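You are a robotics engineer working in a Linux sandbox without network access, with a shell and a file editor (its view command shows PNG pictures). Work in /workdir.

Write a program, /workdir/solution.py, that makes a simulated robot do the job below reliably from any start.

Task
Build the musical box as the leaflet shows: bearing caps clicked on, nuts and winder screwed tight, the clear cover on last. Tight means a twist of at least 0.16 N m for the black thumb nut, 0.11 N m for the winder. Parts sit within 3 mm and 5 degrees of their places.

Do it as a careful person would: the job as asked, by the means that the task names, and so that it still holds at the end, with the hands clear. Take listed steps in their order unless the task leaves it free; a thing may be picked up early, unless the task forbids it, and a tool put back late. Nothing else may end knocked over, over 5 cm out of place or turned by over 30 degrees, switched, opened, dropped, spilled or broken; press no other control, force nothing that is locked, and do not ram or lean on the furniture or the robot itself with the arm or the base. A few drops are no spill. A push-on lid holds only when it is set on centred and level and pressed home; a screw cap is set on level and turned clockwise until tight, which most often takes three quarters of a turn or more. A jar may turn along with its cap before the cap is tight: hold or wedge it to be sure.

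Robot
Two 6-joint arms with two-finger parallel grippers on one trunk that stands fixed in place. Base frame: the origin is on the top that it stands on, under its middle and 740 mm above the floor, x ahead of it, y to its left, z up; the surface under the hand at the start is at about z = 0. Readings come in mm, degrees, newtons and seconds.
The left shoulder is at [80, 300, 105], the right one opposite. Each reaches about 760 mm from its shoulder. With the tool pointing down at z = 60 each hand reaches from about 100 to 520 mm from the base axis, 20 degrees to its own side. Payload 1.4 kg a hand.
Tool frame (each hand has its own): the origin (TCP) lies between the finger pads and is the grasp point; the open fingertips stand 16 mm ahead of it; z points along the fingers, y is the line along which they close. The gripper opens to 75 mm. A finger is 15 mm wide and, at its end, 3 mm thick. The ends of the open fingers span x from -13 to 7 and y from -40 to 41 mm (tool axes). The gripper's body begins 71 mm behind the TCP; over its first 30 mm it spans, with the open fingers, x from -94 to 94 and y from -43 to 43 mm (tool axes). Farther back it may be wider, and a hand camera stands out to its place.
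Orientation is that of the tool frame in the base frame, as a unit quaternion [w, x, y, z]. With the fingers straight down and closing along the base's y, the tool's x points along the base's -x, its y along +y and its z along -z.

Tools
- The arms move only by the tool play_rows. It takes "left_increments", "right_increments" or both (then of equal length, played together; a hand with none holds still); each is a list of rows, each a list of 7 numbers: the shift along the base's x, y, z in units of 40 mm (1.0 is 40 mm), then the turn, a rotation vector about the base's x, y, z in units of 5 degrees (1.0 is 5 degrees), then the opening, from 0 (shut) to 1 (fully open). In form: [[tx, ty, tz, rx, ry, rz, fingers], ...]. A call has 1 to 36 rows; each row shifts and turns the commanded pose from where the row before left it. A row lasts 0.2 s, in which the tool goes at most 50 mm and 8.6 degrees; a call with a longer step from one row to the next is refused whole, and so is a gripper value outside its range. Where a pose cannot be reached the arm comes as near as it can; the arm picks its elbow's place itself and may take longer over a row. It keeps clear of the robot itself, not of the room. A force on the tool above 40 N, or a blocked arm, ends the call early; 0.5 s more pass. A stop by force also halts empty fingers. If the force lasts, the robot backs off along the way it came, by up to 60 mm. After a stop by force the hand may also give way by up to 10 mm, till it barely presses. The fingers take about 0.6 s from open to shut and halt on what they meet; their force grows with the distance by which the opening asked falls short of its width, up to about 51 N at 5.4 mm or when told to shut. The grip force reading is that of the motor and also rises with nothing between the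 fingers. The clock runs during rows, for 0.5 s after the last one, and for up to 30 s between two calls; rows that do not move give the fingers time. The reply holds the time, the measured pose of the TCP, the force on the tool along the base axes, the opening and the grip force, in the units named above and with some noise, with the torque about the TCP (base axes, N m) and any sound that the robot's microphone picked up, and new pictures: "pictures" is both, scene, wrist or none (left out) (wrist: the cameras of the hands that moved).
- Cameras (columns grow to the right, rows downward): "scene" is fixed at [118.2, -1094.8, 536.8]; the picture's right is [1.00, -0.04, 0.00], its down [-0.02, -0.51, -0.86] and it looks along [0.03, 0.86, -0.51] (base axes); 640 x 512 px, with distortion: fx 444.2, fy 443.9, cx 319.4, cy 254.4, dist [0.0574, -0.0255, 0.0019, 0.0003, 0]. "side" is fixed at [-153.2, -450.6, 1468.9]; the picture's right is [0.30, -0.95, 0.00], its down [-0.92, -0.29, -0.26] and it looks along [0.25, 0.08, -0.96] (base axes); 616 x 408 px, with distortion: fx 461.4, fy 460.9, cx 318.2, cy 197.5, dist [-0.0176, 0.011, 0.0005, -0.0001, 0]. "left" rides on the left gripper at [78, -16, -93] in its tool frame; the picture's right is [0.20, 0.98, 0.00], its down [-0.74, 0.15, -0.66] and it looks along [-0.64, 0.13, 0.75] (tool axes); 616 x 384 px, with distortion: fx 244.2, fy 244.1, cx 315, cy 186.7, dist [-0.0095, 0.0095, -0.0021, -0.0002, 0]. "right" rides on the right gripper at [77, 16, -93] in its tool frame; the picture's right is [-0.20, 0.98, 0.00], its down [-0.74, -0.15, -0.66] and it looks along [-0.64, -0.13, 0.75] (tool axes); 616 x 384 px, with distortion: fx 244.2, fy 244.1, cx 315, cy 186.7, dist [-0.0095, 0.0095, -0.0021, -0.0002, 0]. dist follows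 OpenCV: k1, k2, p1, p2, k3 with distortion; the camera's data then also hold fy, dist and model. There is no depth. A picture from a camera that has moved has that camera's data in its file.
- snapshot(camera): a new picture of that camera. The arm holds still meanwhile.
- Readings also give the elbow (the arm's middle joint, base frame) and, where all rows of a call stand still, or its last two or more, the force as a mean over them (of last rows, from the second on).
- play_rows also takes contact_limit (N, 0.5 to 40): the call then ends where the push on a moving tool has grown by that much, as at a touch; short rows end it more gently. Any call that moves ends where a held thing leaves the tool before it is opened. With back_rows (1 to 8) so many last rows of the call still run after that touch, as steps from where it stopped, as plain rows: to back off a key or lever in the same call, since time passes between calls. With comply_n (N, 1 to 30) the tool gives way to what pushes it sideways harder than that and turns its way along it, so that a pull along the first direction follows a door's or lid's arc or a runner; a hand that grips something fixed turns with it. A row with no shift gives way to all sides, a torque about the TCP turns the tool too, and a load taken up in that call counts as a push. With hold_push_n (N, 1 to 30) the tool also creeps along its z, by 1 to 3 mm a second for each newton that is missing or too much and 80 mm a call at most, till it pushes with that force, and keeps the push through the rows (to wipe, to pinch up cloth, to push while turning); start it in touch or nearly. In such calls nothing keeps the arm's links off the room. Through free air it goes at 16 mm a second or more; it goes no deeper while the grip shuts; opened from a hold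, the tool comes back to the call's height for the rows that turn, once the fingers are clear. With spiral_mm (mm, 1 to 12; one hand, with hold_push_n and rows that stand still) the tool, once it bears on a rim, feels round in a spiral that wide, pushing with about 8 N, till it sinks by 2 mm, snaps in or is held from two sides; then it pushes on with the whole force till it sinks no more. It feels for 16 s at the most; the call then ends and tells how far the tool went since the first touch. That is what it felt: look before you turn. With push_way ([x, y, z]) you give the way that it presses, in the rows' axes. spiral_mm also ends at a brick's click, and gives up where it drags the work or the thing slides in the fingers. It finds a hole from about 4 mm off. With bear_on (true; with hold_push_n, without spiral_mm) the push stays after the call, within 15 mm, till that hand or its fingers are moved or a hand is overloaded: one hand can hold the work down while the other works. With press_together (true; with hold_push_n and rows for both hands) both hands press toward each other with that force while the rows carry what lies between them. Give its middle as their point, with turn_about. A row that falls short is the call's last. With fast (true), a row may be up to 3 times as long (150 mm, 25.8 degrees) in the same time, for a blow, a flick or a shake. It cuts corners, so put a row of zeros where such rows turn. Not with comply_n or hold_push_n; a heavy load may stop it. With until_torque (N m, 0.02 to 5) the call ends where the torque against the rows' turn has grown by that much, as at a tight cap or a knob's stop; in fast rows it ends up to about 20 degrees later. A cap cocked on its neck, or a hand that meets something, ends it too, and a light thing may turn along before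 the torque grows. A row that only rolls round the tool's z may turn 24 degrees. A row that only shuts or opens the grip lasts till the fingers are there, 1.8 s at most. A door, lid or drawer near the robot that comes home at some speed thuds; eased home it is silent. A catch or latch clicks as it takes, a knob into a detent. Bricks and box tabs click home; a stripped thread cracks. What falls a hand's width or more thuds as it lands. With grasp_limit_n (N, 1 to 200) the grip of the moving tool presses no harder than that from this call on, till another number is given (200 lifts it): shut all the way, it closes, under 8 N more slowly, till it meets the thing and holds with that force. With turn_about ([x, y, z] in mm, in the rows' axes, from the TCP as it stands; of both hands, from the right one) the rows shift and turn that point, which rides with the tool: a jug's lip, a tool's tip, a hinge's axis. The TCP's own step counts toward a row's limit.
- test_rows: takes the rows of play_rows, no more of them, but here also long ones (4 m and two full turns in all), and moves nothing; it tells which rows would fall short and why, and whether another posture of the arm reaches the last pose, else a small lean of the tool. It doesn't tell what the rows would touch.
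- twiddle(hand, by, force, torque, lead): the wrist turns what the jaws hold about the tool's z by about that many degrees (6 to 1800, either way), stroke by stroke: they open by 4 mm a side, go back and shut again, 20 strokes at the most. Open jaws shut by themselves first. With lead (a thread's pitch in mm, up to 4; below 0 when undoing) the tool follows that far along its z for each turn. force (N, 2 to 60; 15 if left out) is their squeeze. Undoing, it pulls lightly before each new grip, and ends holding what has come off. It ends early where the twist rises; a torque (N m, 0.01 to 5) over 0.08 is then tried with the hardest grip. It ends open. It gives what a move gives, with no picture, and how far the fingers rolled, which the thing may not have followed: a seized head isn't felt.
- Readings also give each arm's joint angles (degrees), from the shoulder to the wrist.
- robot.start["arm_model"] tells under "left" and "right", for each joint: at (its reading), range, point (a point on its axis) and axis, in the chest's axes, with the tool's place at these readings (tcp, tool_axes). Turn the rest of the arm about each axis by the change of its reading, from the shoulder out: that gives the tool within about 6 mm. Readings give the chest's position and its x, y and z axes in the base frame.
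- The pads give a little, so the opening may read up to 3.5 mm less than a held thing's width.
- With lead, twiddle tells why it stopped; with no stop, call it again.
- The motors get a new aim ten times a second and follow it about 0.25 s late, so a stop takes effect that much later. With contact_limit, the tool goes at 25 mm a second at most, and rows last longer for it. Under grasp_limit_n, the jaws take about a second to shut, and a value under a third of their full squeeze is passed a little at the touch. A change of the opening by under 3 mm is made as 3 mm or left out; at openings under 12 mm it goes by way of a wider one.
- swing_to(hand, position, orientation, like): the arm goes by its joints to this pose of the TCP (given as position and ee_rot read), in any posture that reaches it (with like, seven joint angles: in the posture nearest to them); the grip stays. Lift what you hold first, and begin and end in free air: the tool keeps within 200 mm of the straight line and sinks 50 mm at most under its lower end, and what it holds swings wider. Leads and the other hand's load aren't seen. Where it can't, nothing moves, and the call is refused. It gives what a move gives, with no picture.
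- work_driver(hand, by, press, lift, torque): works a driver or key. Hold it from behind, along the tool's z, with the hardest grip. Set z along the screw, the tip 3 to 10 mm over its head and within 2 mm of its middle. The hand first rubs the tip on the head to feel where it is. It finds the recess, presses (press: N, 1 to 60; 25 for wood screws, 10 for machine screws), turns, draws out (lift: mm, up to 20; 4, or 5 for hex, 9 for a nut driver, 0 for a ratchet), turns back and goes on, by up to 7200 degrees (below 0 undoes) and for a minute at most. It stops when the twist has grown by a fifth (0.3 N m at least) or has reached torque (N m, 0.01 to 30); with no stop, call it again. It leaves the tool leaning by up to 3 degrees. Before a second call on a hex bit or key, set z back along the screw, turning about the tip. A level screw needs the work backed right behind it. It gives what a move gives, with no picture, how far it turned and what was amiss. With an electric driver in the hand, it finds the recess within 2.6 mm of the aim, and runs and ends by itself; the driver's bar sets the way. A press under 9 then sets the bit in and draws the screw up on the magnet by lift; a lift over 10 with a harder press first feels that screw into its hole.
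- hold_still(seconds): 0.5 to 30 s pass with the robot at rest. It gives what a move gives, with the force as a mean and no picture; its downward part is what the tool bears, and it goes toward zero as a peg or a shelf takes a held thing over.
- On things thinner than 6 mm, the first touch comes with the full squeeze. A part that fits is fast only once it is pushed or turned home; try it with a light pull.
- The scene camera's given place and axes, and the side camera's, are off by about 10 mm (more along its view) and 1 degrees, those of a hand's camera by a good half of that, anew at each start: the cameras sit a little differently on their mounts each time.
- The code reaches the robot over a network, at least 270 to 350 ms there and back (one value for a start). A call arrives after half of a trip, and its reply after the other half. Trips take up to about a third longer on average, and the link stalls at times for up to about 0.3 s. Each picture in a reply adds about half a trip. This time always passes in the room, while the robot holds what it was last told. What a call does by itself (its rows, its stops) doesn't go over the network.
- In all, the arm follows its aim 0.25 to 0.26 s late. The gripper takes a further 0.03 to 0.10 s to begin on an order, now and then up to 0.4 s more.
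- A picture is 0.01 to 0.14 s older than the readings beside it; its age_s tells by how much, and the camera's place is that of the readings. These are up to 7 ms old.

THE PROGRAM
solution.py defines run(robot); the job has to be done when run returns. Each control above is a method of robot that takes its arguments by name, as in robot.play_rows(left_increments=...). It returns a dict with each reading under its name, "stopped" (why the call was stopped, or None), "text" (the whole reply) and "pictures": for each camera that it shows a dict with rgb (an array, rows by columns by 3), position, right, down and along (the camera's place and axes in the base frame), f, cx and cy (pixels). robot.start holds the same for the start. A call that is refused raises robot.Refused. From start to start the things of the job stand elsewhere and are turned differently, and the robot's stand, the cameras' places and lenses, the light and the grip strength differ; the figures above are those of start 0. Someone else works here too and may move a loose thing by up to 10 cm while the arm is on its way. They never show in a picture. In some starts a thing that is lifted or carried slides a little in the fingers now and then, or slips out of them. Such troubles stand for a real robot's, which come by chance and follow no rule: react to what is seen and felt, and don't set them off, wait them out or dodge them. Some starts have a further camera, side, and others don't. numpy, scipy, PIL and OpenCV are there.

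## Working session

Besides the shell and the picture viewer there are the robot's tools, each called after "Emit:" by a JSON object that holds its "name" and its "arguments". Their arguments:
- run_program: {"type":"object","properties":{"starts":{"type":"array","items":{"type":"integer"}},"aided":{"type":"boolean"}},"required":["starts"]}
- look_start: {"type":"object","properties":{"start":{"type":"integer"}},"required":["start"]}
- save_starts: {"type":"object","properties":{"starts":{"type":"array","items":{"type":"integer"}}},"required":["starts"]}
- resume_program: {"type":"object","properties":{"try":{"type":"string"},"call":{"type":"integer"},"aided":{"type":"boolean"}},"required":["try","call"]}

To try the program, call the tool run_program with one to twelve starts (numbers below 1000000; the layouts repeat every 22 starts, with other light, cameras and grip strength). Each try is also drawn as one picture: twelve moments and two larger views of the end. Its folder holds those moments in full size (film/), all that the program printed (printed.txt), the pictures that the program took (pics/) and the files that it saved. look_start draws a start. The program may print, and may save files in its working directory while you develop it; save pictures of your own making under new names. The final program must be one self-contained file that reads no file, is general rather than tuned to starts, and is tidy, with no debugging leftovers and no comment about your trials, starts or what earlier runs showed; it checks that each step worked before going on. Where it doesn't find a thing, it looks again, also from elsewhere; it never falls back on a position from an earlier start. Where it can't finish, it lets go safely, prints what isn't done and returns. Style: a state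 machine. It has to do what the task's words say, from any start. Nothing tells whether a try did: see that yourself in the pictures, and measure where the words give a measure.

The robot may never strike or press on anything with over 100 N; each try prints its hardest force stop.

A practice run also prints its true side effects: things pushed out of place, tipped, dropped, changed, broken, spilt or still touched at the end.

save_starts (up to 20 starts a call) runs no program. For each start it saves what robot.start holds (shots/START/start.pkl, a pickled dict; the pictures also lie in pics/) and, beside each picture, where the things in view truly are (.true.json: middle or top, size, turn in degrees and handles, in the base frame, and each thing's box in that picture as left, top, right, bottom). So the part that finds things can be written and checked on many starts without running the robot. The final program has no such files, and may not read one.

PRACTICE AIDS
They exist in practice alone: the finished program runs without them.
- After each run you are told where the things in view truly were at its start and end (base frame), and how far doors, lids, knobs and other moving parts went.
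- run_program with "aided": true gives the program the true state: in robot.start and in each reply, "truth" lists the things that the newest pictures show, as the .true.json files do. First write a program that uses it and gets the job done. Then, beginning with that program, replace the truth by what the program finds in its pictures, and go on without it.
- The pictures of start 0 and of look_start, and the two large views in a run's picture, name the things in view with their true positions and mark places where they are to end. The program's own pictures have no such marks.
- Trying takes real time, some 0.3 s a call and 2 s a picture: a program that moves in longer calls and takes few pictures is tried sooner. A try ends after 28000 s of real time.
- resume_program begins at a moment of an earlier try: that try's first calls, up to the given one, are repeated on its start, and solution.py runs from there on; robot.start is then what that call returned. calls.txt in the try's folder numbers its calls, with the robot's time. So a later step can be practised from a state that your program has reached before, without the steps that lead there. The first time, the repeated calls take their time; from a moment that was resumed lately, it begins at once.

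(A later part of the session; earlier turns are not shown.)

```bash
cd /workdir && cat src/g_plan.py
```

```text
# ---------------------------------------------------------------- keeping clear of things

HOVER, BEHIND_POLE = 30.0, 95.0
HAND_CORNERS = np.vstack([PALM.corners, CAMERA.corners])
SILHOUETTE = np.pad(np.vstack([FINGER_END, FINGER_ROOT, HAND_CORNERS]), ((0, 0), (0, 1)), constant_values=1)
POLE = Shape([("", rod(56, 0, 45)), ("", rod(43, 45, 75)), ("", np.vstack([rod(22, 75, 76, 15), rod(22, 699, 700, -229)]))], step=10)
PILLAR = Shape([("", rod(54, 0, 70)), ("", slab(38, 101, 0, 20))], step=10)
NEIGHBOURS = Shape([("", box(-95, 260, 200, 520, 0, 75))], step=10)


def polar(azimuth, reach, height, pitch=4.0):
    """The posture with the tool that far from the arm's column; azimuths count towards the other arm."""
    return joints_for(pose(facing(azimuth, pitch), (*(COLUMN[:2] + reach * about(2, azimuth)[:2, 0]), height)), 1)


TUCKED, PARKED = polar(0, 210, 175), polar(-55, 200, 170)


def separation(shape, T, other, place, least=30.0):
    """About how far two placed shapes are apart, up to least; negative if they overlap."""
    if np.linalg.norm(apply(T, shape.centre) - apply(place, other.centre)) < shape.radius + other.radius + least:
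        for a, b, relative in ((shape, other, inv(place) @ T), (other, shape, inv(T) @ place)):
            points, margin = apply(relative, a.probes), max(least, 0)
            points = points[((points > b.bounds[0] - margin) & (points < b.bounds[1] + margin)).all(1)]
            if len(points):
                least = min(least, float(b.distance(points).min()))
    return least


class Bulk:
    """The room that an arm takes up with its tool at T: solids for the hand and its load, balls for the links."""

    RADII = np.array([46, 40, 34, 34, 38] + [45] * 6 + [29] * 7 + [38], float)
    WRIST, UPPER_ARM = slice(0, 5), slice(11, 19)

    def __init__(self, arm, T, gap, load=None, q=None):
        self.arm, self.T = arm, T
        self.solids = [(*solid, margin) for solid, margin in zip(hand_at(T, gap), (0, 0, 2, 2))]
        if load is not None:
            self.solids.append((load.shape, T @ load.T, 0))
        frames = links(joints_for(T, arm.side) if q is None else q, arm.side)
        shoulder, elbow, bend, wrist = (frame[:3, 3] for frame in frames[1:5])
        self.centres = np.array([apply(frames[6], (-44, 0, -115)), wrist, *apply(frames[4], [(-55, 0, 0), (55, 0, 0)]), (wrist + bend) / 2,
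                                 *np.linspace(bend, elbow, 6), *np.linspace(elbow, shoulder, 9)[1:-1], apply(frames[0], (13, 0, 0))])

    def height(self):
        return min(lowest(T, shape.corners)[2] for shape, T, _ in self.solids)

    def from_shape(self, shape, place, least):
        if lowest(-place, shape.corners)[2] < least + 3 - (self.centres[:11, 2] - self.RADII[:11]).min():
            least = min(least, float((shape.distance(apply(inv(place), self.centres[:11])) - self.RADII[:11]).min()) - 3)
        for solid, T, margin in self.solids:
            least = separation(solid, T, shape, place, least + margin) - margin
        return least

    def from_balls(self, centres, radii, links_):
        least = (np.linalg.norm(self.centres[links_, None] - centres, axis=2) - self.RADII[links_, None] - radii).min()
        return min(least, *[(shape.distance(apply(inv(T), centres)) - radii).min() for shape, T, _ in self.solids])

    def clearance(self, obstacles, other=None, least=25.0):
        """The room that is left to the obstacles, to the arm's own upper part and to the other arm, up to least."""
        least = min(least, self.from_balls(self.centres[self.UPPER_ARM], self.RADII[self.UPPER_ARM], self.WRIST))
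        if other is not None:
            least = min(least, self.from_balls(other.centres, self.RADII, slice(None)) - 5)
            obstacles = obstacles + [(shape, T) for shape, T, _ in other.solids]
        for shape, place in obstacles:
            least = self.from_shape(shape, place, least)
        return least


def joint_distance(a, b):
    return np.abs((b - a) * (1, 1, 1, 0.6, 0.6, 0.3)).max()


class Room:
    """What the arms have to keep clear of, and ways around it.

    mishaps are tool poses at which something went wrong; margin is the room that open fingers must have."""

    def __init__(self, belief, arms, table):
        self.belief, self.arms, self.table, self.mishaps, self.margin = belief, arms, table, [], 1.0
        self.trunk = [(POLE, np.eye(4))] + [(PILLAR, arm.foot) for arm in arms]
        self.fixtures = list(self.trunk)

    def other(self, arm):
        return self.arms[self.arms[0] is arm]

    def obstacles(self, but=None):
        return self.fixtures + [(body.shape, self.belief.where(body)) for body in self.belief.placed(but) if body.holder is None]

    def distance(self, points, but=None):
        """How far each of some points is from the table and all that is known to be on it; negative inside."""
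        least = np.array(points[:, 2])
        for shape, T in self.obstacles(but):
            own = apply(inv(T), points)
            near = np.nonzero(((own > shape.bounds[0] - least[:, None]) & (own < shape.bounds[1] + least[:, None])).all(1))[0]
            for index in np.array_split(near, 1 + len(near) // 4000):
                least[index] = np.minimum(least[index], shape.distance(own[index]))
        return least

    def ground(self, points, but=None):
        """How high the things reach that lie under each of some points; 0 over bare table."""
        drops = [shape.depths(apply(inv(T), points), -T[2:3, :3], glass=True).min(1) for shape, T in self.obstacles(but)]
        return np.maximum(0, points[:, 2] - np.min(drops, 0))

    def mishaps_at(self, arm, T):
        return sum(who is arm and max(np.divide(apart(T, there), (20, 14))) < 1 for who, there in self.mishaps)

    def freedom(self, arm, tools):
        return leeway(self.belief.rough_readings(arm, tools))

    def bulk(self, arm, q):
        return Bulk(arm, self.belief.tool(arm, q), max(arm.gap, arm.opening), arm.load, q)

    @staticmethod
    def parked(arm):
        return Bulk(arm, arm.reading_at(PARKED), FULL_GAP)

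    def near_body(self, arm, T):
        """Whether the arm comes so near the rest of the robot that only the robot can tell if it may."""
        return Bulk(arm, T, arm.gap).clearance(self.trunk, self.parked(self.other(arm)), 32) < 32

    def may_reach(self, arm, T):
        """Whether the robot lets the tool come down to T."""
        low, high = (self.belief.rough_readings(arm, raised(T, height)) for height in (-3, HOVER))
        if min(leeway(low), leeway(high)) < 0 or not self.near_body(arm, T):
            return True
        answer = arm.rehearse(arm.readings_through([np.r_[high[0], TUCKED[1:]], high]) + [arm.reading_at(low)])
        return "last pose" not in answer or "other arm" in answer and not self.other(arm).at(PARKED)

    def way(self, arm, goal):
        """Postures that lead to the goal (joint readings) in free air."""
        obstacles, other = self.obstacles(), self.bulk(self.other(arm), self.other(arm).joints)

        def room_at(q):
            bulk = self.bulk(arm, q)
            return min(bulk.height() - 20, bulk.clearance(obstacles, other))

        def detours(q):
            reach = max(200.0, np.linalg.norm(arm.reading_at(q)[:2, 3] - arm.foot[:2, 3]))
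            up = [q - (0, math.degrees(height / reach), 0, 0, 0, 0) for height in (40, 100)]
            tucked = np.r_[q[0], TUCKED[1:5], q[5]]
            return [[], up[:1], up[1:], [tucked], [up[0], tucked]]

        def length(corners):
            return sum(joint_distance(a, b) + 3 for a, b in zip(corners, corners[1:]))

        def ease(a, b):
            """1 if there is plenty of room all the way from a to b, below 0 if there is too little."""
            key = (*a, *b)
            if key not in legs:
                legs[key] = 1.0 if leeway(b) > 0.5 else -1.0
                for q in np.linspace(a, b, 3 + int(joint_distance(a, b) / 2.5)):
                    if legs[key] >= 0:
                        needed, wanted = (min(most, *[room - less + rise * joint_distance(q, end) for end, room in ends])
                                          for most, less, rise in ((5, 5, 0.4), (18, 1, 1)))
                        legs[key] = min(legs[key], (room_at(q) - needed) / (wanted - needed))
            return legs[key]

        legs, ends = {}, [(q, room_at(q)) for q in (arm.joints, goal)]
        outs, backs, random = detours(arm.joints) + [[arm.came_by]], detours(goal), np.random.default_rng(0)
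        ways = sorted(([arm.joints, *out, *back[::-1], goal] for out in outs for back in backs), key=length)
        for out in [*outs[:3]] * 10 + [[arm.joints + random.uniform(-15, 15, 6)] for _ in range(30)]:
            via = polar((arm.joints[0] + goal[0]) / 2 + random.uniform(-40, 40), random.uniform(200, 340), random.uniform(150, 260), 20)
            ways.append([arm.joints, *out, np.r_[via[:5], random.uniform(-100, 100)], *backs[random.integers(3)], goal])
        rated = []
        for corners in ways:
            rated.append(1.0)
            for a, b in zip(corners, corners[1:]):
                rated[-1] = min(rated[-1], ease(a, b)) if rated[-1] >= 0 else rated[-1]
            if rated[-1] > max([0, *rated[:-1]]) and "would meet" in arm.rehearse(arm.readings_through(corners[1:])):
                rated[-1] = -1
            if max(rated) >= (1 if len(rated) < 30 else 0.7 if len(rated) < 60 else 0.3):
                break
        if max(rated) <= 0:
            raise Setback("no free way for the arm")
        return ways[int(np.argmax(rated))][1:]

    def viewpoint(self, arm, point, place, roll=0.0, earlier=(), body=None):
        """A free pose of the tool that has a point of some body at a place (x, z) before it, in plain sight of its camera; or None.

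        The wrist's roll should be near the given one, and the line of sight unlike those from some earlier eyes."""
        (x, z), aims = place, np.array([pose(facing(yaw, pitch), point) for yaw in range(0, 360, 10) for pitch in (5, 15, 25, 35)])
        places = [(x, 0, z), (x, 0, 0.7 * z), (x, 0, 1.4 * z), (x - 0.4 * z, 0.55 * z + 40, 0.8 * z), (x - 0.4 * z, -0.55 * z - 40, 0.8 * z)]
        tools = np.vstack([aims @ shift(*np.negative(place)) for place in places])
        q, eyes = self.belief.rough_readings(arm, tools), (tools @ arm.mount)[:, :3, 3]
        costs = np.abs(q[:, 5] - roll) / 20 + 15 * (1 + tools[:, 2, 2]) + np.repeat((0, 4, 4, 7, 7), len(aims))
        costs[(leeway(q) < 8) | (q[:, 0] > BEHIND_POLE)] = np.inf
        for eye in earlier:
            costs += 14 * np.exp(-np.square(unit(eyes - point) - unit(eye - point)).sum(1) / 0.25)
        obstacles, around, best = self.obstacles(), point + slab(6, 6, 3, 9), (np.inf, None)
        for i in np.argsort(costs)[:300]:
            if costs[i] < best[0] and not self.near_body(arm, tools[i]) and Bulk(arm, tools[i], FULL_GAP, arm.load).clearance(obstacles) > 12:
                hidden = np.any([shape.hides(apply(inv(T), around), apply(inv(T), eyes[i]), 0) for shape, T in self.obstacles(body)], 0).mean()
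                best = min(best, (costs[i] + 8 * hidden + 8 * self.mishaps_at(arm, tools[i]), tools[i]), key=lambda option: option[0])
        return best[1]

    def stroke(self, body, axis):
        """The arm and grip that can roll farthest round a part on an upright axis, and between which yaws."""
        obstacles, best = self.obstacles(body), (0, None)
        for grip in (grip for grip in KINDS[body.name].grips if grip.fitting):
            tools = np.array([axis @ turn(2, yaw) @ grip.tool for yaw in range(0, 360, 5)])
            for arm in self.arms:
                free = np.minimum(self.freedom(arm, tools), self.freedom(arm, raised(tools, HOVER)) + 4) > 8
                if free.sum() - 8 * grip.cost > best[0]:
                    free = [ok and Bulk(arm, T, grip.opening).clearance(obstacles, least=3) > 2 for ok, T in zip(free, tools)] * 2
                    count, first = max((free[i:].index(False), i) for i in range(len(tools)))
                    if count - 8 * grip.cost > best[0]:
                        best = (count - 8 * grip.cost, (arm, grip, 5 * first, 5 * (first + count - 1)))
        if best[1] is None:
            raise Setback("no hand can turn it")
        return best[1]


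# ---------------------------------------------------------------- routes: which hand takes a part how, and where it sets it down

LEG_COST, MIDDLE, STAND_OFF, MOST_SLANT = 12.0, (190, -40), 45.0, 0.55
PINCH_LEANS = [(0, 0), (15, 0), (30, 0), (44, 0), (40, 6), (-15, 0), (-28, 0), (-28, -6), (-35, -3), (-35, -7), (-39, -7)]


class Leg:
    """One pick and put: the part, turned by twin, is taken with the grip, let go at release and comes to lie at rest."""

    def __init__(self, arm, grip, twin, last=False, release=None, rest=None):
        self.arm, self.grip, self.twin, self.last, self.release, self.rest = arm, grip, twin, last, release, rest


class Holds:
    """What it costs each arm to hold a part at each of some poses, with each grip, in each of the part's twin turns.

    What the hand would run into is only worked out for those holds that come into question."""

    def __init__(self, room, obstacles, twins, grips, poses, hovers, gaps):
        self.room, self.obstacles, self.gaps, self.checked = room, obstacles, gaps, set()
        self.parked = [room.parked(arm) for arm in room.arms]
        self.tools = np.array(poses)[:, None, None] @ (np.array(twins) @ np.array([grip.tool for grip in grips])[:, None])
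        self.costs = np.full((2, *self.tools.shape[:3]), np.inf)
        usable = (self.tools[..., 2, 2] < -0.4) & (np.abs(self.tools[..., 2, 1]) < MOST_SLANT)
        usable[usable] = (self.tools[usable][:, 2] @ SILHOUETTE.T).min(1) > -0.6
        low, high = self.tools[usable], self.tools[usable]
        high[:, 2, 3] += np.broadcast_to(np.reshape(hovers, (-1, 1, 1)), usable.shape)[usable]
        for arm, costs in zip(room.arms, self.costs):
            q = room.belief.rough_readings(arm, low)
            free, from_other = np.minimum(leeway(q), room.freedom(arm, high) + 2), np.linalg.norm((low - room.other(arm).foot)[:, :2, 3], axis=1)
            cramped = np.maximum(0, q[:, 0] - BEHIND_POLE) / 4 + np.maximum(0, 140 - from_other) / 3
            costs[usable] = np.where(free > 6, 30 / np.maximum(free, 1) + 6 * (1 + low[:, 2, 2]) + cramped, np.inf)

    def confirm(self, a, m, g, least):
        """Looks closely at the cheapest twin turns of a hold. Tells if its cost stands."""
        arm, costs = self.room.arms[a], self.costs[a, m, g]
        before = costs.min()
        while costs.min() < np.inf and (a, m, g, int(np.argmin(costs))) not in self.checked:
            s = int(np.argmin(costs))
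            self.checked.add((a, m, g, s))
            T = self.tools[m, g, s]
            bulk = Bulk(arm, T, self.gaps[g])
            room = bulk.clearance(self.obstacles, self.parked[1 - a], least + 4) if bulk.height() > -0.6 else -99
            costs[s] += np.inf if room < least else 1.5 * (least + 4 - room) + 8 * self.room.mishaps_at(arm, T)
        return costs.min() < before + 0.3

    def allowed(self, a, m, g):
        """Tells if the robot itself allows the cheapest twin turn of a hold."""
        s = np.argmin(self.costs[a, m, g])
        if not self.room.may_reach(self.room.arms[a], self.tools[m, g, s]):
            self.costs[a, m, g, s] = np.inf
        return self.costs[a, m, g, s] < np.inf

    def cheapest(self, least):
        """Arm, pose, grip and twin turn of each hold that has some least room, the cheapest first."""
        while self.costs.min() < np.inf:
            a, m, g, s = np.unravel_index(np.argmin(self.costs), self.costs.shape)
            if self.confirm(a, m, g, least) and np.argmin(self.costs[a, m, g]) == s and self.allowed(a, m, g):
                yield self.room.arms[a], m, g, s
                self.costs[a, m, g, s] = np.inf


def picks(room, body, twins, grips):
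    """The free ways to take a body where it lies, the cheapest first."""
    if grips:
        take = Holds(room, room.obstacles(body), twins, grips, [room.belief.where(body)], HOVER, [grip.opening for grip in grips])
        take.costs += np.array([grip.cost for grip in grips])[:, None]
        yield from (Leg(arm, grips[g], twins[s]) for arm, _, g, s in take.cheapest(room.margin))


def pinches(room, body):
    """The grips with which two fingers get at a body as it lies, whichever way up and in whatever tight spot."""
    kind, own, lines, grips = KINDS[body.name], [(body.shape, body.T)], set(), []
    near = [other for other in room.obstacles(body) if separation(*own[0], *other, 60) < 60]

    def clear(T, gap, things, least):
        return all(separation(*finger, *thing, least) >= least for finger in hand_at(T, gap)[:3] for thing in things)

    def best_pinch(T, point, width):
        """The deepest grip on a point that the fingers have room for, at T or a little farther out."""
        out, floor = way_out(T), np.clip(point[2] - 2.5, 0.3, 1.5)
        for lift, finger_room in itertools.product((0, 2.5, 5), (FINGER_ROOM, FINGER_ROOM / 2)):
            opening = min(FULL_GAP, width + 2 * finger_room)
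            rise = max(lift, max(floor - lowest(T, fingertips(opening))[2], 2 - lowest(T, HAND_CORNERS)[2]) / out[2])
            way = [shift(*(rise + back) * out) @ T for back in (0, 7, 14)]
            if (FINGER_SHAPES[1].distance([apply(inv(way[0]), point) + Y])[0] < 0 and clear(way[0], width + 2, own, 0)
                    and all(clear(there, opening, own, 1.5) and clear(there, opening, near, room.margin) for there in way)):
                cost = 0.7 * np.linalg.norm(apply(way[0], PAD) - point) + FINGER_ROOM - finger_room + 8 * abs(T[2, 1]) + angle_between(T[:3, 2], -out) / 20
                return [Grip(inv(body.T) @ way[0], width, cost, False, opening - 2 * FINGER_ROOM)]
        return []

    for (middle, direction, width), twin, sign in itertools.product(kind.pinches, kind.twins, (1, -1)):
        point, y = apply(body.T @ twin, middle), sign * (body.T @ twin)[:3, :3] @ direction
        line = tuple(np.rint(np.r_[twin @ (*middle, 1), 50 * sign * twin[:3, :3] @ direction]))
        if abs(y[2]) < MOST_SLANT and line not in lines:
            lines.add(line)
            down = unit(y * y[2] - Z)
            for pitch, aside in PINCH_LEANS:
                T = pose(np.c_[np.cross(y, down), y, down], point) @ shift(aside) @ turn(1, -pitch) @ shift(*-PAD)
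                grips += best_pinch(T, point, width)
    return grips


def leaning(shape, rest, lean):
    T = turn(0, lean) @ rest
    return raised(T, -lowest(T, shape.corners)[2]) if lean else rest


def relays(room, body, rests):
    """Poses at which a body may be let go on free table, each with the pose in which it comes to lie."""
    table, found = room.table, []
    free = table.room(room.obstacles(body))
    spots = table.points[(free.flat > 16) & (table.points[:, 0] > 80)]
    yaws = [0] if len(KINDS[body.name].twins) == len(ROUND) and abs(rests[0][0][2, 2]) > 0.99 else range(0, 360, 20)
    corners = apply(rests[0][0], body.shape.corners)
    footprint = np.linspace(corners.min(0), corners.max(0), 6)
    footprint = np.array([(x, y, 0) for x in footprint[:, 0] for y in footprint[:, 1]])
    margins = np.array([table.at(free, spots[:, None] + footprint @ about(2, yaw).T).min(1) for yaw in yaws]).T
    costs = np.linalg.norm(spots[:, :2] - MIDDLE, axis=1) - 4 * np.minimum(margins.max(1), 40)
    costs[margins.max(1) < 10] = np.inf
    for _ in range(16):
        if costs.min(initial=np.inf) < np.inf:
            i = np.argmin(costs)
            costs[np.linalg.norm(spots - spots[i], axis=1) < 50] = np.inf
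            found += [(flat(*spots[i, :2], 2.5, yaw) @ leaning(body.shape, rest, lean), flat(*spots[i], yaw) @ rest)
                      for rest, leans in rests for lean in leans for yaw, margin in zip(yaws, margins[i]) if margin > 10]
    return found


def way_down(room, body):
    """The leg that puts a held body on free table: the right way up if it can, else as it would lie, else as it hangs."""
    arm, kind = body.holder, KINDS[body.name]
    held = Grip(inv(body.T), arm.grasp.width)
    hanging = raised(pose(DOWN), -lowest(pose(DOWN), np.vstack([apply(body.T, body.shape.corners), FINGER_END]))[2]) @ body.T
    for lie in (*kind.lies, hanging):
        stations = relays(room, body, [(lie, [0])])
        if stations:
            put = Holds(room, room.obstacles(body), kind.twins, [held], [release for release, _ in stations], HOVER, [held.width + 11])
            put.costs[1 - room.arms.index(arm)] = np.inf
            for _, m, _, s in put.cheapest(3):
                return Leg(arm, held, np.eye(4), False, *(T @ kind.twins[s] for T in stations[m]))
    raise Setback("there is no place to put it down")


class Route:
    """The cheapest chain of picks and puts that takes a part to its seat, by way of free spots on the table if need be.

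    A hand may fail to reach both ends, or to turn the part as far as it has to be turned. odd are further grips for the first pick."""

    def __init__(self, room, body, step, odd=()):
        self.room, self.body, self.step, self.kind, self.odd = room, body, step, KINDS[body.name], odd
        self.obstacles, self.here = room.obstacles(body), len(step.seats)
        seats = [room.belief.base.T @ seat for seat in step.seats]
        self.stations = [(raised(seat, step.drop), seat) for seat in seats] + [(body.T, body.T)]
        self.legs = self.solve(2 * LEG_COST)
        if not self.legs:
            self.stations += relays(room, body, self.kind.rests)
            self.legs = self.solve(1e6)

    def solve(self, most):
        """Legs that cost no more than most, if there are any."""
        here, arms, twins, count, holder = self.here, self.room.arms, self.kind.twins, len(self.stations), self.body.holder
        usual, releases, rests = len(self.kind.grips), *zip(*self.stations)
        grips = [*self.kind.grips, *self.odd, *([Grip(inv(self.body.T), holder.grasp.width, 0, holder.grasp.fitting)] if holder else [])]
        hovers = np.where(np.arange(count) < here, self.step.over - self.step.drop, HOVER)
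        put = Holds(self.room, self.obstacles, twins, grips, releases, hovers, [grip.width + 5 for grip in grips])
        take = Holds(self.room, self.obstacles, twins, grips, rests, HOVER, [grip.opening for grip in grips])
        take.costs += np.array([grip.cost for grip in grips])[:, None] + LEG_COST
        take.costs[:, here + 1:, usual:] = take.costs[:, here, usual:, 1:] = np.inf
        put.costs += np.array([angle_between(a[2, :3], b[2, :3]) / 5 for a, b in self.stations])[:, None, None]
        put.costs[:, :here, [not grip.fitting for grip in grips]] = put.costs[:, here] = np.inf
        for _ in range(600):
            takes, puts = take.costs.min(3), put.costs.min(3)
            to_go = np.where(np.arange(count) < here, 0, np.inf)
            for _ in range(4):
                holding = (puts + to_go[:, None]).min(1)
                to_go[here:] = (takes + holding[:, None]).min((0, 2))[here:]
            hold = (arms.index(holder), len(grips) - 1) if holder else None
            if (holding[hold] + LEG_COST if hold else to_go[here]) > most:
                break
            m, sound, legs, used = here, True, [], []
            while m >= here and len(legs) < 5:
                a, g = hold or np.unravel_index(np.argmin(takes[:, m] + holding), holding.shape)
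                end = int(np.argmin(puts[a, :, g] + to_go))
                sound &= (bool(hold) or take.confirm(a, m, g, self.room.margin)) & put.confirm(a, end, g, self.room.margin + (-1 if end < here else 3))
                legs.append(Leg(arms[a], grips[g], twins[np.argmin(take.costs[a, m, g])], end < here,
                                *(T @ twins[np.argmin(put.costs[a, end, g])] for T in self.stations[end])))
                used += [(put, a, end, g)] + ([] if hold else [(take, a, m, g)])
                m, hold = end, None
            if sound and all(holds.allowed(*index) for holds, *index in used):
                return legs
        return []


def meeting(room, giver, body, held):
    """The leg with which the other hand takes a part over from the giver, who has it in some odd grip; or None.

    The part is passed at the leg's release."""
    taker, kind, random = room.other(giver), KINDS[body.name], np.random.default_rng(0)
    tools = np.tile(np.eye(4), (6000, 1, 1))
    angles = random.uniform((-20, -100, -180), (130, 0, 180), (len(tools), 3)) * (taker.side, 1, 1)
    tools[:, :3, :3] = Rotation.from_euler("ZYZ", angles, degrees=True).as_matrix() @ DOWN
    tools[:, :3, 3] = random.uniform((180, -90, 130), (340, 90, 260), (len(tools), 3))
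    free = np.minimum(room.freedom(taker, tools), room.freedom(taker, tools @ shift(z=-STAND_OFF)))
    tools, free, options, obstacles = tools[free > 12], free[free > 12], [], room.obstacles(body)
    giving = hand_at(held.tool, held.width) + hand_at(held.tool, held.width + 7)[:2]
    for grip, twin in itertools.product(kind.grips, kind.twins):
        taking = (solid for gap in (grip.width, grip.opening) for back in (0, 12) for solid in hand_at(twin @ grip.tool @ shift(z=-back), gap))
        if all(separation(*a, *b, 1.5) >= 1.5 for a, b in itertools.product(taking, giving)):
            given = tools @ inv(twin @ grip.tool) @ held.tool
            both = np.minimum(free, np.minimum(room.freedom(giver, given), room.freedom(giver, given @ shift(z=-STAND_OFF))))
            costs = 60 / np.maximum(both, 1) + 3 * (tools @ taker.mount)[:, 2, 2] + tools[:, 2, 3] / 80 + grip.cost + 4 * (not grip.fitting)
            options += [(costs[i], tools[i], given[i], grip, twin) for i in np.argsort(costs)[:25] if both[i] > 12]
    for _, T, given, grip, twin in sorted(options, key=lambda option: option[0])[:300]:
        giving, taking = Bulk(giver, given, held.width + 7), Bulk(taker, T, grip.opening)
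        if (min(giving.height(), taking.height()) > 50 and min(giving.clearance(obstacles), taking.clearance(obstacles)) > 20
                and taking.clearance([], giving) > -1 and not room.mishaps_at(taker, T) + room.mishaps_at(giver, given)):
            return Leg(taker, grip, twin, release=given @ inv(held.tool))
    return None


def first_pick(room, body, step):
    """The leg, if any, with which a lying part is best picked up: on a route, else for the other hand, else to be laid elsewhere."""
    legs = Route(room, body, step).legs
    odd = [] if legs else list(itertools.islice(picks(room, body, HALF[:1], pinches(room, body)), 40))
    legs = legs or odd and Route(room, body, step, [leg.grip for leg in odd]).legs
    return next(itertools.chain(legs, (leg for leg in odd[:16] if meeting(room, leg.arm, body, leg.grip)), odd), None)
```

```bash
cd /workdir && cat src/c_models.py src/f_arm.py
```

```text
# ---------------------------------------------------------------- the gripper

FINGER = {"a": (7.2, -0.5, 13.6), "b": (7.3, 2.5, 14.7), "c": (-4.4, 0.1, 14.9), "d": (-17.2, 0.1, 0.8), "e": (-47.6, 2.2, -32.8),
          "f": (6.7, 3.3, -55.0), "g": (7.3, 7.15, -12.4), "h": (7.1, 22.85, -49.8)}
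FINGER_END = np.array([FINGER[k] for k in "abcdg"] + [(-4.4, 2.4, 14.9), (-17.2, 2.6, 0.8), (7.1, 0.6, -12.4), (-28, 0.9, -11.5),
                                                      (5.5, 0, 16.7), (5.5, 2.5, 16.7), (-3, 0, 16.7), (-3, 2.4, 16.7)])
FINGER_ROOT = np.array([FINGER[k] for k in "efgh"] + [(7.1, 0.6, -12.4), (-28, 0.9, -11.5), (-28, 3, -11.5), (-50, 14, -50),
                                                      (8, 25, -62), (8, 3, -62), (-70, 3, -62), (-70, 18, -62)])
FINGER_SHAPES = {s: Shape([("", FINGER_END * (1, s, 1)), ("", FINGER_ROOT * (1, s, 1))], step=5) for s in (1, -1)}
PALM = Shape([("", np.vstack([box(-94, -60, -45, 45, -100, -47), box(-60, 17, -48, 48, -100, -61)]))], step=8)
CAMERA = Shape([("", prism([(17, -75), (17, -133), (76, -133), (101, -100), (93, -80)], -40, 40))], step=8)
PAD, FULL_GAP, FINGER_ROOM = np.array([1.0, 0.0, 10.0]), 75.0, 7.0


def fingertips(gap):
    return np.vstack([FINGER_END * (1, s, 1) + (0, s * gap / 2, 0) for s in (1, -1)])


def hand_at(T, gap):
    """The two fingers, the palm and the camera, each with its pose, when the tool is at T."""
    return [(FINGER_SHAPES[s], T @ shift(y=s * gap / 2)) for s in (1, -1)] + [(PALM, T), (CAMERA, T)]


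def way_out(T):
    """The steepest direction in which open fingers at T can leave what lies between them."""
    return unit(Z - T[:3, 1] * T[2, 1])


class FingerLines:
    """The fingers' outlines as their camera sees them when they are wide open."""

    def __init__(self, gap):
        rows = []
        for s in (1, -1):
            for line in ("ab", "ac", "cd", "de", "bg", "gh"):
                a, b = (np.array(FINGER[k]) * (1, s, 1) + (0, s * gap / 2, 0) for k in line)
                length = np.linalg.norm(b - a)
                outward = (1, 0, 1) if line == "ab" else (0, s if line[0] in "bg" else -s, 0)
                count = max(3, int(length / 1.2))
                rows += [np.r_[a + (b - a) * (i + 0.8) / (count + 0.6), (b - a) / length, outward] for i in range(count)]
        rows = np.array(rows)
        self.points, self.tangents, self.normals = rows[:, :3], rows[:, 3:6], (rows[:, 6:], rows[:, 6:])
        self.weights, self.owner, self.colours = np.ones(len(rows)), np.zeros(len(rows), int), np.array([""])
        self.centre, self.radius = np.zeros(3), -10.0

    def edges_from(self, eye):
        return np.arange(len(self.points)), np.ones(len(self.points), bool)


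# ---------------------------------------------------------------- the kit

def pin(radius, z0, z1, place, point):
    return "", lathe([(radius, z0), (radius, z1 - 1.5 * point), (radius - point, z1)], *place)


def axle(radius, x0, x1):
    return rod(radius, x0, x1)[:, [2, 0, 1]]


PLATE_TOP, BLOCK_TOP, STUD_TOP, ARBOR_TOP, POST_TOP, SLOT = 33.9, 52.3, 73.0, 65.1, 64.0, 55.3
STUDS, POSTS = [(-36.25, 27.12), (-36.25, -37.27)], [(22.2, 61.93), (22.2, -68.09)]
ARBOR, BRAKE_PIN, WHEEL_PIN = (-24.25, 90.5), (-22.16, -92.75), (21.26, -92.8)

BASE = Shape([("walnut", slab(75, 130, 2.4, 21.6)),
              ("brass", np.vstack([slab(61.5, 117, 21.6, 29.5), slab(58.5, 114, 21.6, PLATE_TOP)])),
              ("", box(-48.4, -22.3, -55.2, 45.1, PLATE_TOP, BLOCK_TOP)),
              *[pin(2.5, BLOCK_TOP, STUD_TOP, stud, 1.2) for stud in STUDS], pin(3, PLATE_TOP, ARBOR_TOP, ARBOR, 1.2),
              ("", rod(5.1, PLATE_TOP, 35.9, *BRAKE_PIN)), pin(1.5, 35.9, 63.4, BRAKE_PIN, 0.8), pin(1.5, PLATE_TOP, 55.2, WHEEL_PIN, 0.8),
              *[("", box(x - 8.6, x + 8.6, y - 4, y + 4, PLATE_TOP, SLOT)) for x, y in POSTS],
              *[("", prism([(x + s * u, z) for u, z in ((3.5, SLOT), (8.6, SLOT), (8.6, POST_TOP), (6.85, POST_TOP), (3.5, 60.4))], y - 4, y + 4))
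                for x, y in POSTS for s in (1, -1)]])
CYLINDER = Shape([("brass", axle(13.9, -53.9, 49.4)), ("black", axle(17.1, 52.6, 58.7)), ("", axle(4.2, -60, -53.9)),
                  ("steel", axle(2.55, -69.8, -60)), ("steel", axle(2.55, 49.4, 69.8))])
CAP = Shape([("steel", slab(13.5, 5, 12.1, 17.7)), ("steel", box(9.4, 13.5, -5, 5, 0, 12.1)), ("steel", box(-13.5, -9.4, -5, 5, 0, 12.1)),
             ("steel", rod(2.85, 17.7, 21.2))], step=1)
COMB = Shape([("steel", box(-26.8, -3.4, -50, 50, 0, 6)), ("steel", box(-3.4, 27.5, -49.4, 49.4, 4.4, 5.9))],
             [(-15, y, 6, 3.0) for y in (32.1, -32.1)])
BAR = Shape([("copper", slab(8.7, 46, 0, 4))], [(0, y, 4, 3.15) for y in (32.1, -32.1)])
NUT = Shape([("black", rod(6, 0, 4.2)), ("black", rod(11.7, 4.2, 12.8))], [(0, 0, 12.8, 2.6)], step=1)
BARREL = Shape([("", rod(20.7, 0, 3)), ("blue", rod(18.25, 3, 20.7))], [(0, 0, 20.7, 3.35)])
WING = [(0, 15), (7.8, 15), (15.3, 18.9), (15.8, 25.1), (13, 28.8), (9, 28.7), (0, 25.9)]
WINDER = Shape([("steel", rod(5.8, 0, 15))] + [("steel", prism([(s * x, z) for x, z in WING], -1.5, 1.5)) for s in (1, -1)], step=1)
BRAKE = Shape([("brass", rod(7.5, 0, 2.7)), ("brass", rod(4.5, 2.7, 24)), ("red", slab(15.8, 1.15, 11.3, 23.8))], [(0, 0, 24, 1.6)], step=1)
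WHEEL = Shape([("white", rod(16.3, 0, 3.2)), ("white", rod(5.8, 3.2, 18))], [(0, 0, 18, 2.0)], step=1)
COVER = Shape([*[("wire", box(61.7 * s, 65.3 * s, -120, 120, z, z + 2)) for s in (1, -1) for z in (0, 77.5)],
               *[("wire", box(-65.3, 65.3, 116.4 * s, 120 * s, z, z + 2)) for s in (1, -1) for z in (0, 77.5)],
               *[("wire", box(62 * s, 65.3 * s, 116.7 * t, 120 * t, 0, 79.5)) for s in (1, -1) for t in (1, -1)],
               ("", rod(7.5, 79.5, 88.6)), ("white", rod(11.3, 88.6, 99))], step=3, glass=slab(65, 120, 0, 79.5))
COMB_REST = Shape([("pine", slab(50.3, 45, 0, 3)), *[("pine", box(-50.3, 50.3, 14 * s, 22 * s, 3, 14)) for s in (1, -1)]], step=3)
CYLINDER_REST = Shape([("pine", slab(50.5, 22.6, 0, 3)),
                       *[("pine", box(35.7 * s, 45 * s, 12.6 * t, 20.5 * t, 3, 12.5)) for s in (1, -1) for t in (1, -1)]], step=3)
LEAFLET, LEAFLET_WALL = (Shape([("steel", prism([(0, 0), (4, 0), (160, 263), (156, 265)], -half, half))], step=8,
                               glass=prism([(0, 0), (193, 0), (156, 265)], -half, half)) for half in (210, 520))


def pinch(yaw, pitch, floor, x=0.0, y=0.0):
    """The tool with its pads over (x, y) and the lowest corner of its fingers at the height floor."""
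    R = facing(yaw, pitch)
    return pose(R, (x - R[0] @ PAD, y - R[1] @ PAD, floor - (FINGER_END @ R[2]).min()))


class Grip:
    """A way to hold a part: the tool in the part's frame; fitting tells if the part may be set in its place like this.

    width is what the fingers close on, span what they have to pass on their way down."""

    def __init__(self, tool, width, cost=0.0, fitting=True, span=None):
        self.tool, self.width, self.cost, self.fitting, self.span = tool, width, cost, fitting, span or width

    @property
    def opening(self):
        return min(FULL_GAP, self.span + 2 * FINGER_ROOM)


class Kind:
    """A kind of part. twins are the turns that leave it looking the same, rests the ways in which it may be put on the table,
    each with the leans about its x at which it may be let go, and falls the other ways in which it may come to lie.

    grips suit its rests; pinches (middle, direction, width) are all the places where two fingers can hold it;
    presses are poses in which the fingertips bear on it."""

    def __init__(self, shape, twins, rests, falls, grips, pinches, presses=()):
        self.shape, self.twins, self.rests, self.grips, self.pinches, self.presses = shape, np.array(twins), rests, grips, pinches, presses
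        self.lies = [rest for rest, _ in rests] + [raised(T, -lowest(T, shape.corners)[2]) for T in falls]
        for grip in grips:
            near = apply(inv(grip.tool), shape.probes)
            near = near[(np.abs(near[:, 0]) < 12) & (near[:, 2] < 28)]
            grip.span = max(grip.width, 2 * np.abs(near[:, 1]).max()) if shape is not COVER else grip.width


def upright_grips(width, floor, yaws, pitches, fitting, place=(0, 0), cost=0.0):
    return [Grip(pinch(yaw, pitch, floor, *place), width, cost + abs(pitch) / 15, abs(pitch) <= fitting) for yaw in yaws for pitch in pitches]


def lying_cap_grips():
    """Across the whole cap, or else along one of its legs."""
    across = [Grip(inv(CAP_LYING) @ pinch(yaw, pitch, 1.5, 0, 1), 27, abs(pitch) / 20, False)
              for yaw in (90, -90) for pitch in (0, 15, 28, 44, -15, -28)]
    return across + [Grip(inv(CAP_LYING) @ turn(2, yaw) @ pinch(0, pitch, 1.5, -12.5 if pitch > 0 else 12.5, 1.65 * side), 17.7, 8, False)
                     for yaw, side in ((0, 1), (180, -1)) for pitch in (0, 20, 30, 40, -15, -28)]


def all_round(height, width):
    return [((0, 0, height), about(2, yaw)[:, 1], width) for yaw in range(0, 180, 15)]


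ROUND, HALF, OVER = [turn(2, a) for a in range(0, 360, 15)], [turn(2, 0), turn(2, 180)], turn(0, 180)
STANDING, LEANS = [(np.eye(4), [0])], (0, 10, 20, 30, 40, -12, -25)
CAP_LYING = shift(z=5) @ turn(0, 90) @ shift(z=-10.5)
WINDER_LYING = shift(z=5.8) @ turn(0, 106) @ shift(z=-14.5)
KINDS = {
    "cylinder": Kind(CYLINDER, [turn(0, a) for a in range(0, 360, 10)], [(shift(z=15.2) @ turn(1, -1.7), [0])], [],
                     upright_grips(28, -10, (0, 180), (0, 10, 20, -12), 20), [((x, 0, 0), Y, 28) for x in (0, -30, 28)]),
    "cap": Kind(CAP, HALF, [(np.eye(4), [0, -8, 8, -16, 16]), (CAP_LYING, [0])], [turn(1, 90), turn(1, 162)],
                upright_grips(27, 7, (90,), (0, 15), 15, (0, 2.5)) + upright_grips(27, 5, (90,), (28, -15), 0) + lying_cap_grips(),
                [((0, 0, 10), X, 27), ((0, 0, 15), Y, 10), ((11.5, 0, 9), Y, 10), ((12.5, 0, 8.85), Z, 17.7), ((11.45, 0, 2), X, 4.1)],
                upright_grips(0, 17.7, (90,), (0, 10, 20), 0, (0, 3.5))),
    "comb": Kind(COMB, [np.eye(4)], STANDING, [OVER], upright_grips(54.3, 0.4, (90, -90), (0, 8, -8, 18), 8, (0.35, 0)),
                 [((0.35, y, 4.5), X, 54.3) for y in (0, 32, -32)] + [((-19, y, 3), Z, 6) for y in (0, 44, -44)],
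                 upright_grips(0, 6, (0, 15, -15, 180), (0, 10, -10), 0, (-25, 0))),
    "bar": Kind(BAR, HALF, STANDING, [turn(1, 90)],
                upright_grips(17.4, -1, (90,), (0, 8, -8, 18), 8) + upright_grips(17.4, 0.3, (90,), (0, 8, -8, 18), 8, cost=1),
                [((0, y, 2), X, 17.4) for y in (0, 20, 36)] + [((0, y, 2), Z, 4) for y in (0, 22, 41)],
                upright_grips(0, 4, (0, 20, -20), (0, 10, 20), 0)),
    "nut": Kind(NUT, ROUND, STANDING, [turn(0, 90), OVER], upright_grips(22.5, 3.5, (0,), LEANS, 12),
                [((0, 0, 8.5), Y, 22.5), ((0, 0, 6.4), Z, 12.8)]),
    "barrel": Kind(BARREL, ROUND, STANDING, [turn(0, 98), OVER], upright_grips(36, 7, (0,), LEANS, 12),
                   [((0, 0, 13), Y, 36), ((0, 0, 1.5), Y, 41.4), ((8, 0, 10.35), Z, 20.7)]),
    "winder": Kind(WINDER, HALF, STANDING, [WINDER_LYING], upright_grips(31.6, 13, (90,), (0, 15, -15), 15),
                   all_round(7, 11.6) + [((0, 0, 22), X, 31.6)]),
    "brake": Kind(BRAKE, HALF, STANDING, [turn(0, 97), OVER], upright_grips(9, 9, (0,), LEANS, 12),
                  all_round(1.35, 15) + [((0, 0, 13), Y, 9), ((0, 0, 17.5), X, 31.6), ((0, 0, 12), Z, 24)]),
    "wheel": Kind(WHEEL, ROUND, STANDING, [turn(0, 125), OVER], upright_grips(11.6, 5.5, (0,), LEANS, 12),
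                  [((0, 0, 12), Y, 11.6), ((0, 0, 1.6), Y, 32.6), ((0, 0, 9), Z, 18)]),
    "cover": Kind(COVER, HALF, STANDING, [], upright_grips(22, 85, range(0, 180, 15), (0, 10, 20, 30), 30), all_round(93, 22)),
}


class Thread:
    """How a part is screwed on: the pitch, the turn after which it feels the same to the fingers, and the twist to reach."""

    def __init__(self, pitch, period, torque):
        self.pitch, self.period, self.torque = pitch, period, torque


class Step:
    """A step of the leaflet. seat is the part's place on the base; from the height entry on, the base guides it;
    drop is how far above its seat the hand may have to leave it, over the height at which it is brought there.

    axis is the one that the part may turn about in its seat; beside is how far along y from the seat it goes in best;
    catches tells that it can hang on the studs a little above its seat."""

    def __init__(self, name, seat, entry, drop=0.0, over=None, axis=None, beside=0.0, clicks=False, catches=False, thread=None):
        self.name, self.seat, self.entry, self.drop, self.over = name, seat, entry, drop, over or entry + 15
        self.axis, self.beside, self.clicks, self.catches, self.thread = axis, beside, clicks, catches, thread
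        self.seats = [seat @ turn(2, yaw) for yaw in range(0, 180 if name == "winder" else 1, 10)]

    def misfit(self, T):
        """How far a pose on the base is beside the seat, above it, and turned from it."""
        off = inv(self.seat) @ T
        angle = (min(apart(twin, off)[1] for twin in KINDS[self.name].twins) if self.axis is None
                 else angle_between(off[:3, :3] @ self.axis, self.axis))
        return np.array([np.linalg.norm(off[:2, 3]), abs(off[2, 3]), angle])


STEPS = [Step("cylinder", flat(22.2, -4.0, 57.9, 90), 10, over=28, axis=X, beside=1.3),
         *[Step("cap", shift(*post, 51.9), 12.1, 3, beside=beside, clicks=True) for post, beside in zip(POSTS, (0.5, 0))],
         Step("comb", shift(-21.5, -5.07, BLOCK_TOP), 20.7, 16, catches=True),
         Step("bar", shift(-36.25, -5.07, 58.3), 14.7, 5, catches=True),
         *[Step("nut", shift(*stud, 62.3), 10.7, 5.7, axis=Z, thread=Thread(0.8, 45, 0.24)) for stud in STUDS],
         Step("barrel", shift(*ARBOR, PLATE_TOP), 31.2, axis=Z),
         Step("winder", shift(*ARBOR, 55), 10.1, 5, axis=Z, thread=Thread(1.0, 180, 0.17)),
         Step("brake", flat(*BRAKE_PIN, 35.9, 90), 27.5, axis=Z),
         Step("wheel", shift(*WHEEL_PIN, PLATE_TOP), 21.3, axis=Z),
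         Step("cover", shift(z=21.6), 12.3, over=80)]


# ---------------------------------------------------------------- the arms

ROW_MM, ROW_DEGREES, MOST_ROWS = 45.0, 8.0, 36


class Setback(Exception):
    """Something did not go as planned."""


class Slip(Setback):
    """A part has left the fingers."""


class Shortfall(Setback):
    """An arm does not get as far as it should."""


def rows_needed(a, b, mm=ROW_MM):
    distance, angle = apart(a, b)
    return max(distance / mm, angle / ROW_DEGREES)


def rows_along(way, opening):
    return [np.r_[(b[:3, 3] - a[:3, 3]) / 40, spin_of(b[:3, :3] @ a[:3, :3].T) / 5, opening / FULL_GAP].round(6).tolist()
            for a, b in zip(way, way[1:])]


def between(a, b, share):
    return pose(spin(share * spin_of(b[:3, :3] @ a[:3, :3].T)) @ a[:3, :3], a[:3, 3] + share * (b[:3, 3] - a[:3, 3]))


class Arm:
    """One arm. Poses given to it are true ones; the belief turns them into readings.

    load is the body that it holds, grasp the grip with which it took that; clicks counts those heard during its moves;
    came_by is the last corner of its latest way."""

    def __init__(self, name, robot, belief):
        self.name, self.robot, self.belief = name, robot, belief
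        self.side = 1 if name == "right" else -1
        self.slot, self.foot = belief.allot(belief.ARM_SPREAD), mirrored(shift(*COLUMN[:2]), self.side)
        self.load, self.grasp, self.opening, self.clicks, self.believed_at = None, None, FULL_GAP, 0, np.zeros(6)
        self.note(robot.start)
        camera = robot.start["pictures"][name]
        u, _, vt = np.linalg.svd(np.array([camera["right"], camera["down"], camera["along"]], float).T)
        self.mount, self.came_by = inv(self.reading) @ pose(u @ vt, camera["position"]), self.joints

    def note(self, reply):
        w, x, y, z = reply[self.name + "_ee_rot"]
        self.reading = pose(Rotation.from_quat([x, y, z, w]).as_matrix(), reply[self.name + "_position"])
        self.joints = joints_for(self.reading, self.side)
        if np.isnan(self.joints).any():
            self.joints = np.array(reply[self.name + "_joint angles"])[[0, 1, 3, 4, 5, 6]]
        self.gap, self.reply = reply[self.name + "_finger_gap"], reply
        self.belief.travel(self, self.joints)

    @property
    def tool(self):
        return self.belief.tool(self, self.joints)

    def at(self, posture):
        return np.abs(self.joints - posture).max() < 5

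    def holds(self, width):
        return max(1.5, width - 5.5) < self.gap < width + 4.5

    def reading_at(self, q):
        return links(q, self.side)[-1]

    def reading_for(self, T):
        q = self.belief.reading_for(self, T)
        if leeway(q) < 0.5:
            raise Shortfall("the arm does not reach there")
        return self.reading_at(q)

    def play(self, readings=(), rest=1, look=False, origin=None, then=None, **options):
        """Goes through the readings, a row each, stays for some rows, and then may set another opening.

        The rows count from the origin, or else from where the tool is. Returns why it was stopped, if it was."""
        way = [self.reading if origin is None else origin, *readings]
        rows = rows_along(way + way[-1:] * rest, self.opening) + ([] if then is None else rows_along(way[-1:] * 2, then))
        while rows:
            count = math.ceil(len(rows) / math.ceil(len(rows) / MOST_ROWS))
            if look and count == len(rows):
                options["pictures"] = "wrist"
            try:
                self.note(self.robot.play_rows(**{self.name + "_increments": rows[:count]}, **options))
            except self.robot.Refused as refusal:
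                raise Setback(f"a move was refused: {refusal}") from refusal
            rows = rows[count:]
            self.clicks += bool(re.search("heard:.*(snap|click)", self.reply["text"]))
            if self.load is not None and ("left the tool" in (self.reply["stopped"] or "") or self.gap < 1.5):
                self.belief.lose(self.load)
                self.load = None
                raise Slip("it slipped out of the fingers")
            if self.reply["stopped"]:
                return self.reply["stopped"]
            if "out of reach" in self.reply["text"] and (rows or max(apart(self.reading, way[-1])) > 2.5):
                raise Shortfall("the arm fell short")
        self.opening = self.opening if then is None else then
        return None

    def readings_through(self, postures):
        """A reading for each row of a way that goes from posture to posture by the joints."""
        corners = [self.joints, *postures]
        fine = np.vstack([np.linspace(a, b, 20, endpoint=False) for a, b in zip(corners, corners[1:])] + corners[-1:])
        poses = [self.reading_at(q) for q in fine]
        gone = np.cumsum([0] + [rows_needed(a, b) for a, b in zip(poses, poses[1:])])
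        marks = np.linspace(0, gone[-1], math.ceil(gone[-1] + 1e-6) + 1)[1:]
        return [self.reading_at([np.interp(mark, gone, joint) for joint in fine.T]) for mark in marks]

    def follow(self, postures, **options):
        self.came_by = [self.joints, *postures][-2]
        if self.play(self.readings_through(postures), **options):
            raise Setback("the arm was stopped on its way")

    def rehearse(self, readings):
        """What the robot says of a way, which it tries in thought."""
        way = [self.reading, *readings[::-math.ceil(len(readings) / MOST_ROWS)][::-1]]
        try:
            return self.robot.test_rows(**{self.name + "_increments": rows_along(way, self.opening)})["text"]
        except self.robot.Refused:
            return ""

    def probe(self, T, step, **options):
        """Goes straight towards T, so many mm a row. Returns why it was stopped, if it was."""
        end = self.reading_for(T)
        count = math.ceil(rows_needed(self.reading, end, step) + 1e-6)
        return self.play([between(self.reading, end, (i + 1) / count) for i in range(count)], **options)

    def glide(self, T, step=15.0, **options):
        if self.probe(T, step, **options):
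            raise Setback("the arm was stopped on its way")

    def jiggle(self, across, along):
        """Pushes down and rubs to and fro along the base, drifting across it, so that what the fingers bear on slips off any ledge."""
        phases = np.linspace(0, 2 * math.pi, MOST_ROWS + 1)[1:]
        offsets = [self.belief.base.T[:3, :2] @ (across * math.sin(phase), along * math.sin(3 * phase)) for phase in phases]
        self.play([shift(*offset) @ self.reading for offset in offsets], rest=0, hold_push_n=5, push_way=[0, 0, -1])

    def grip(self, opening, **options):
        self.opening = float(np.clip(opening, 0, FULL_GAP))
        self.play(**options)

    def picture(self):
        """The picture that came with the last reply, or else a new one."""
        if self.name not in (self.reply.get("pictures") or {}):
            self.play(look=True)
        return Picture(self.reply["pictures"][self.name], self)
```

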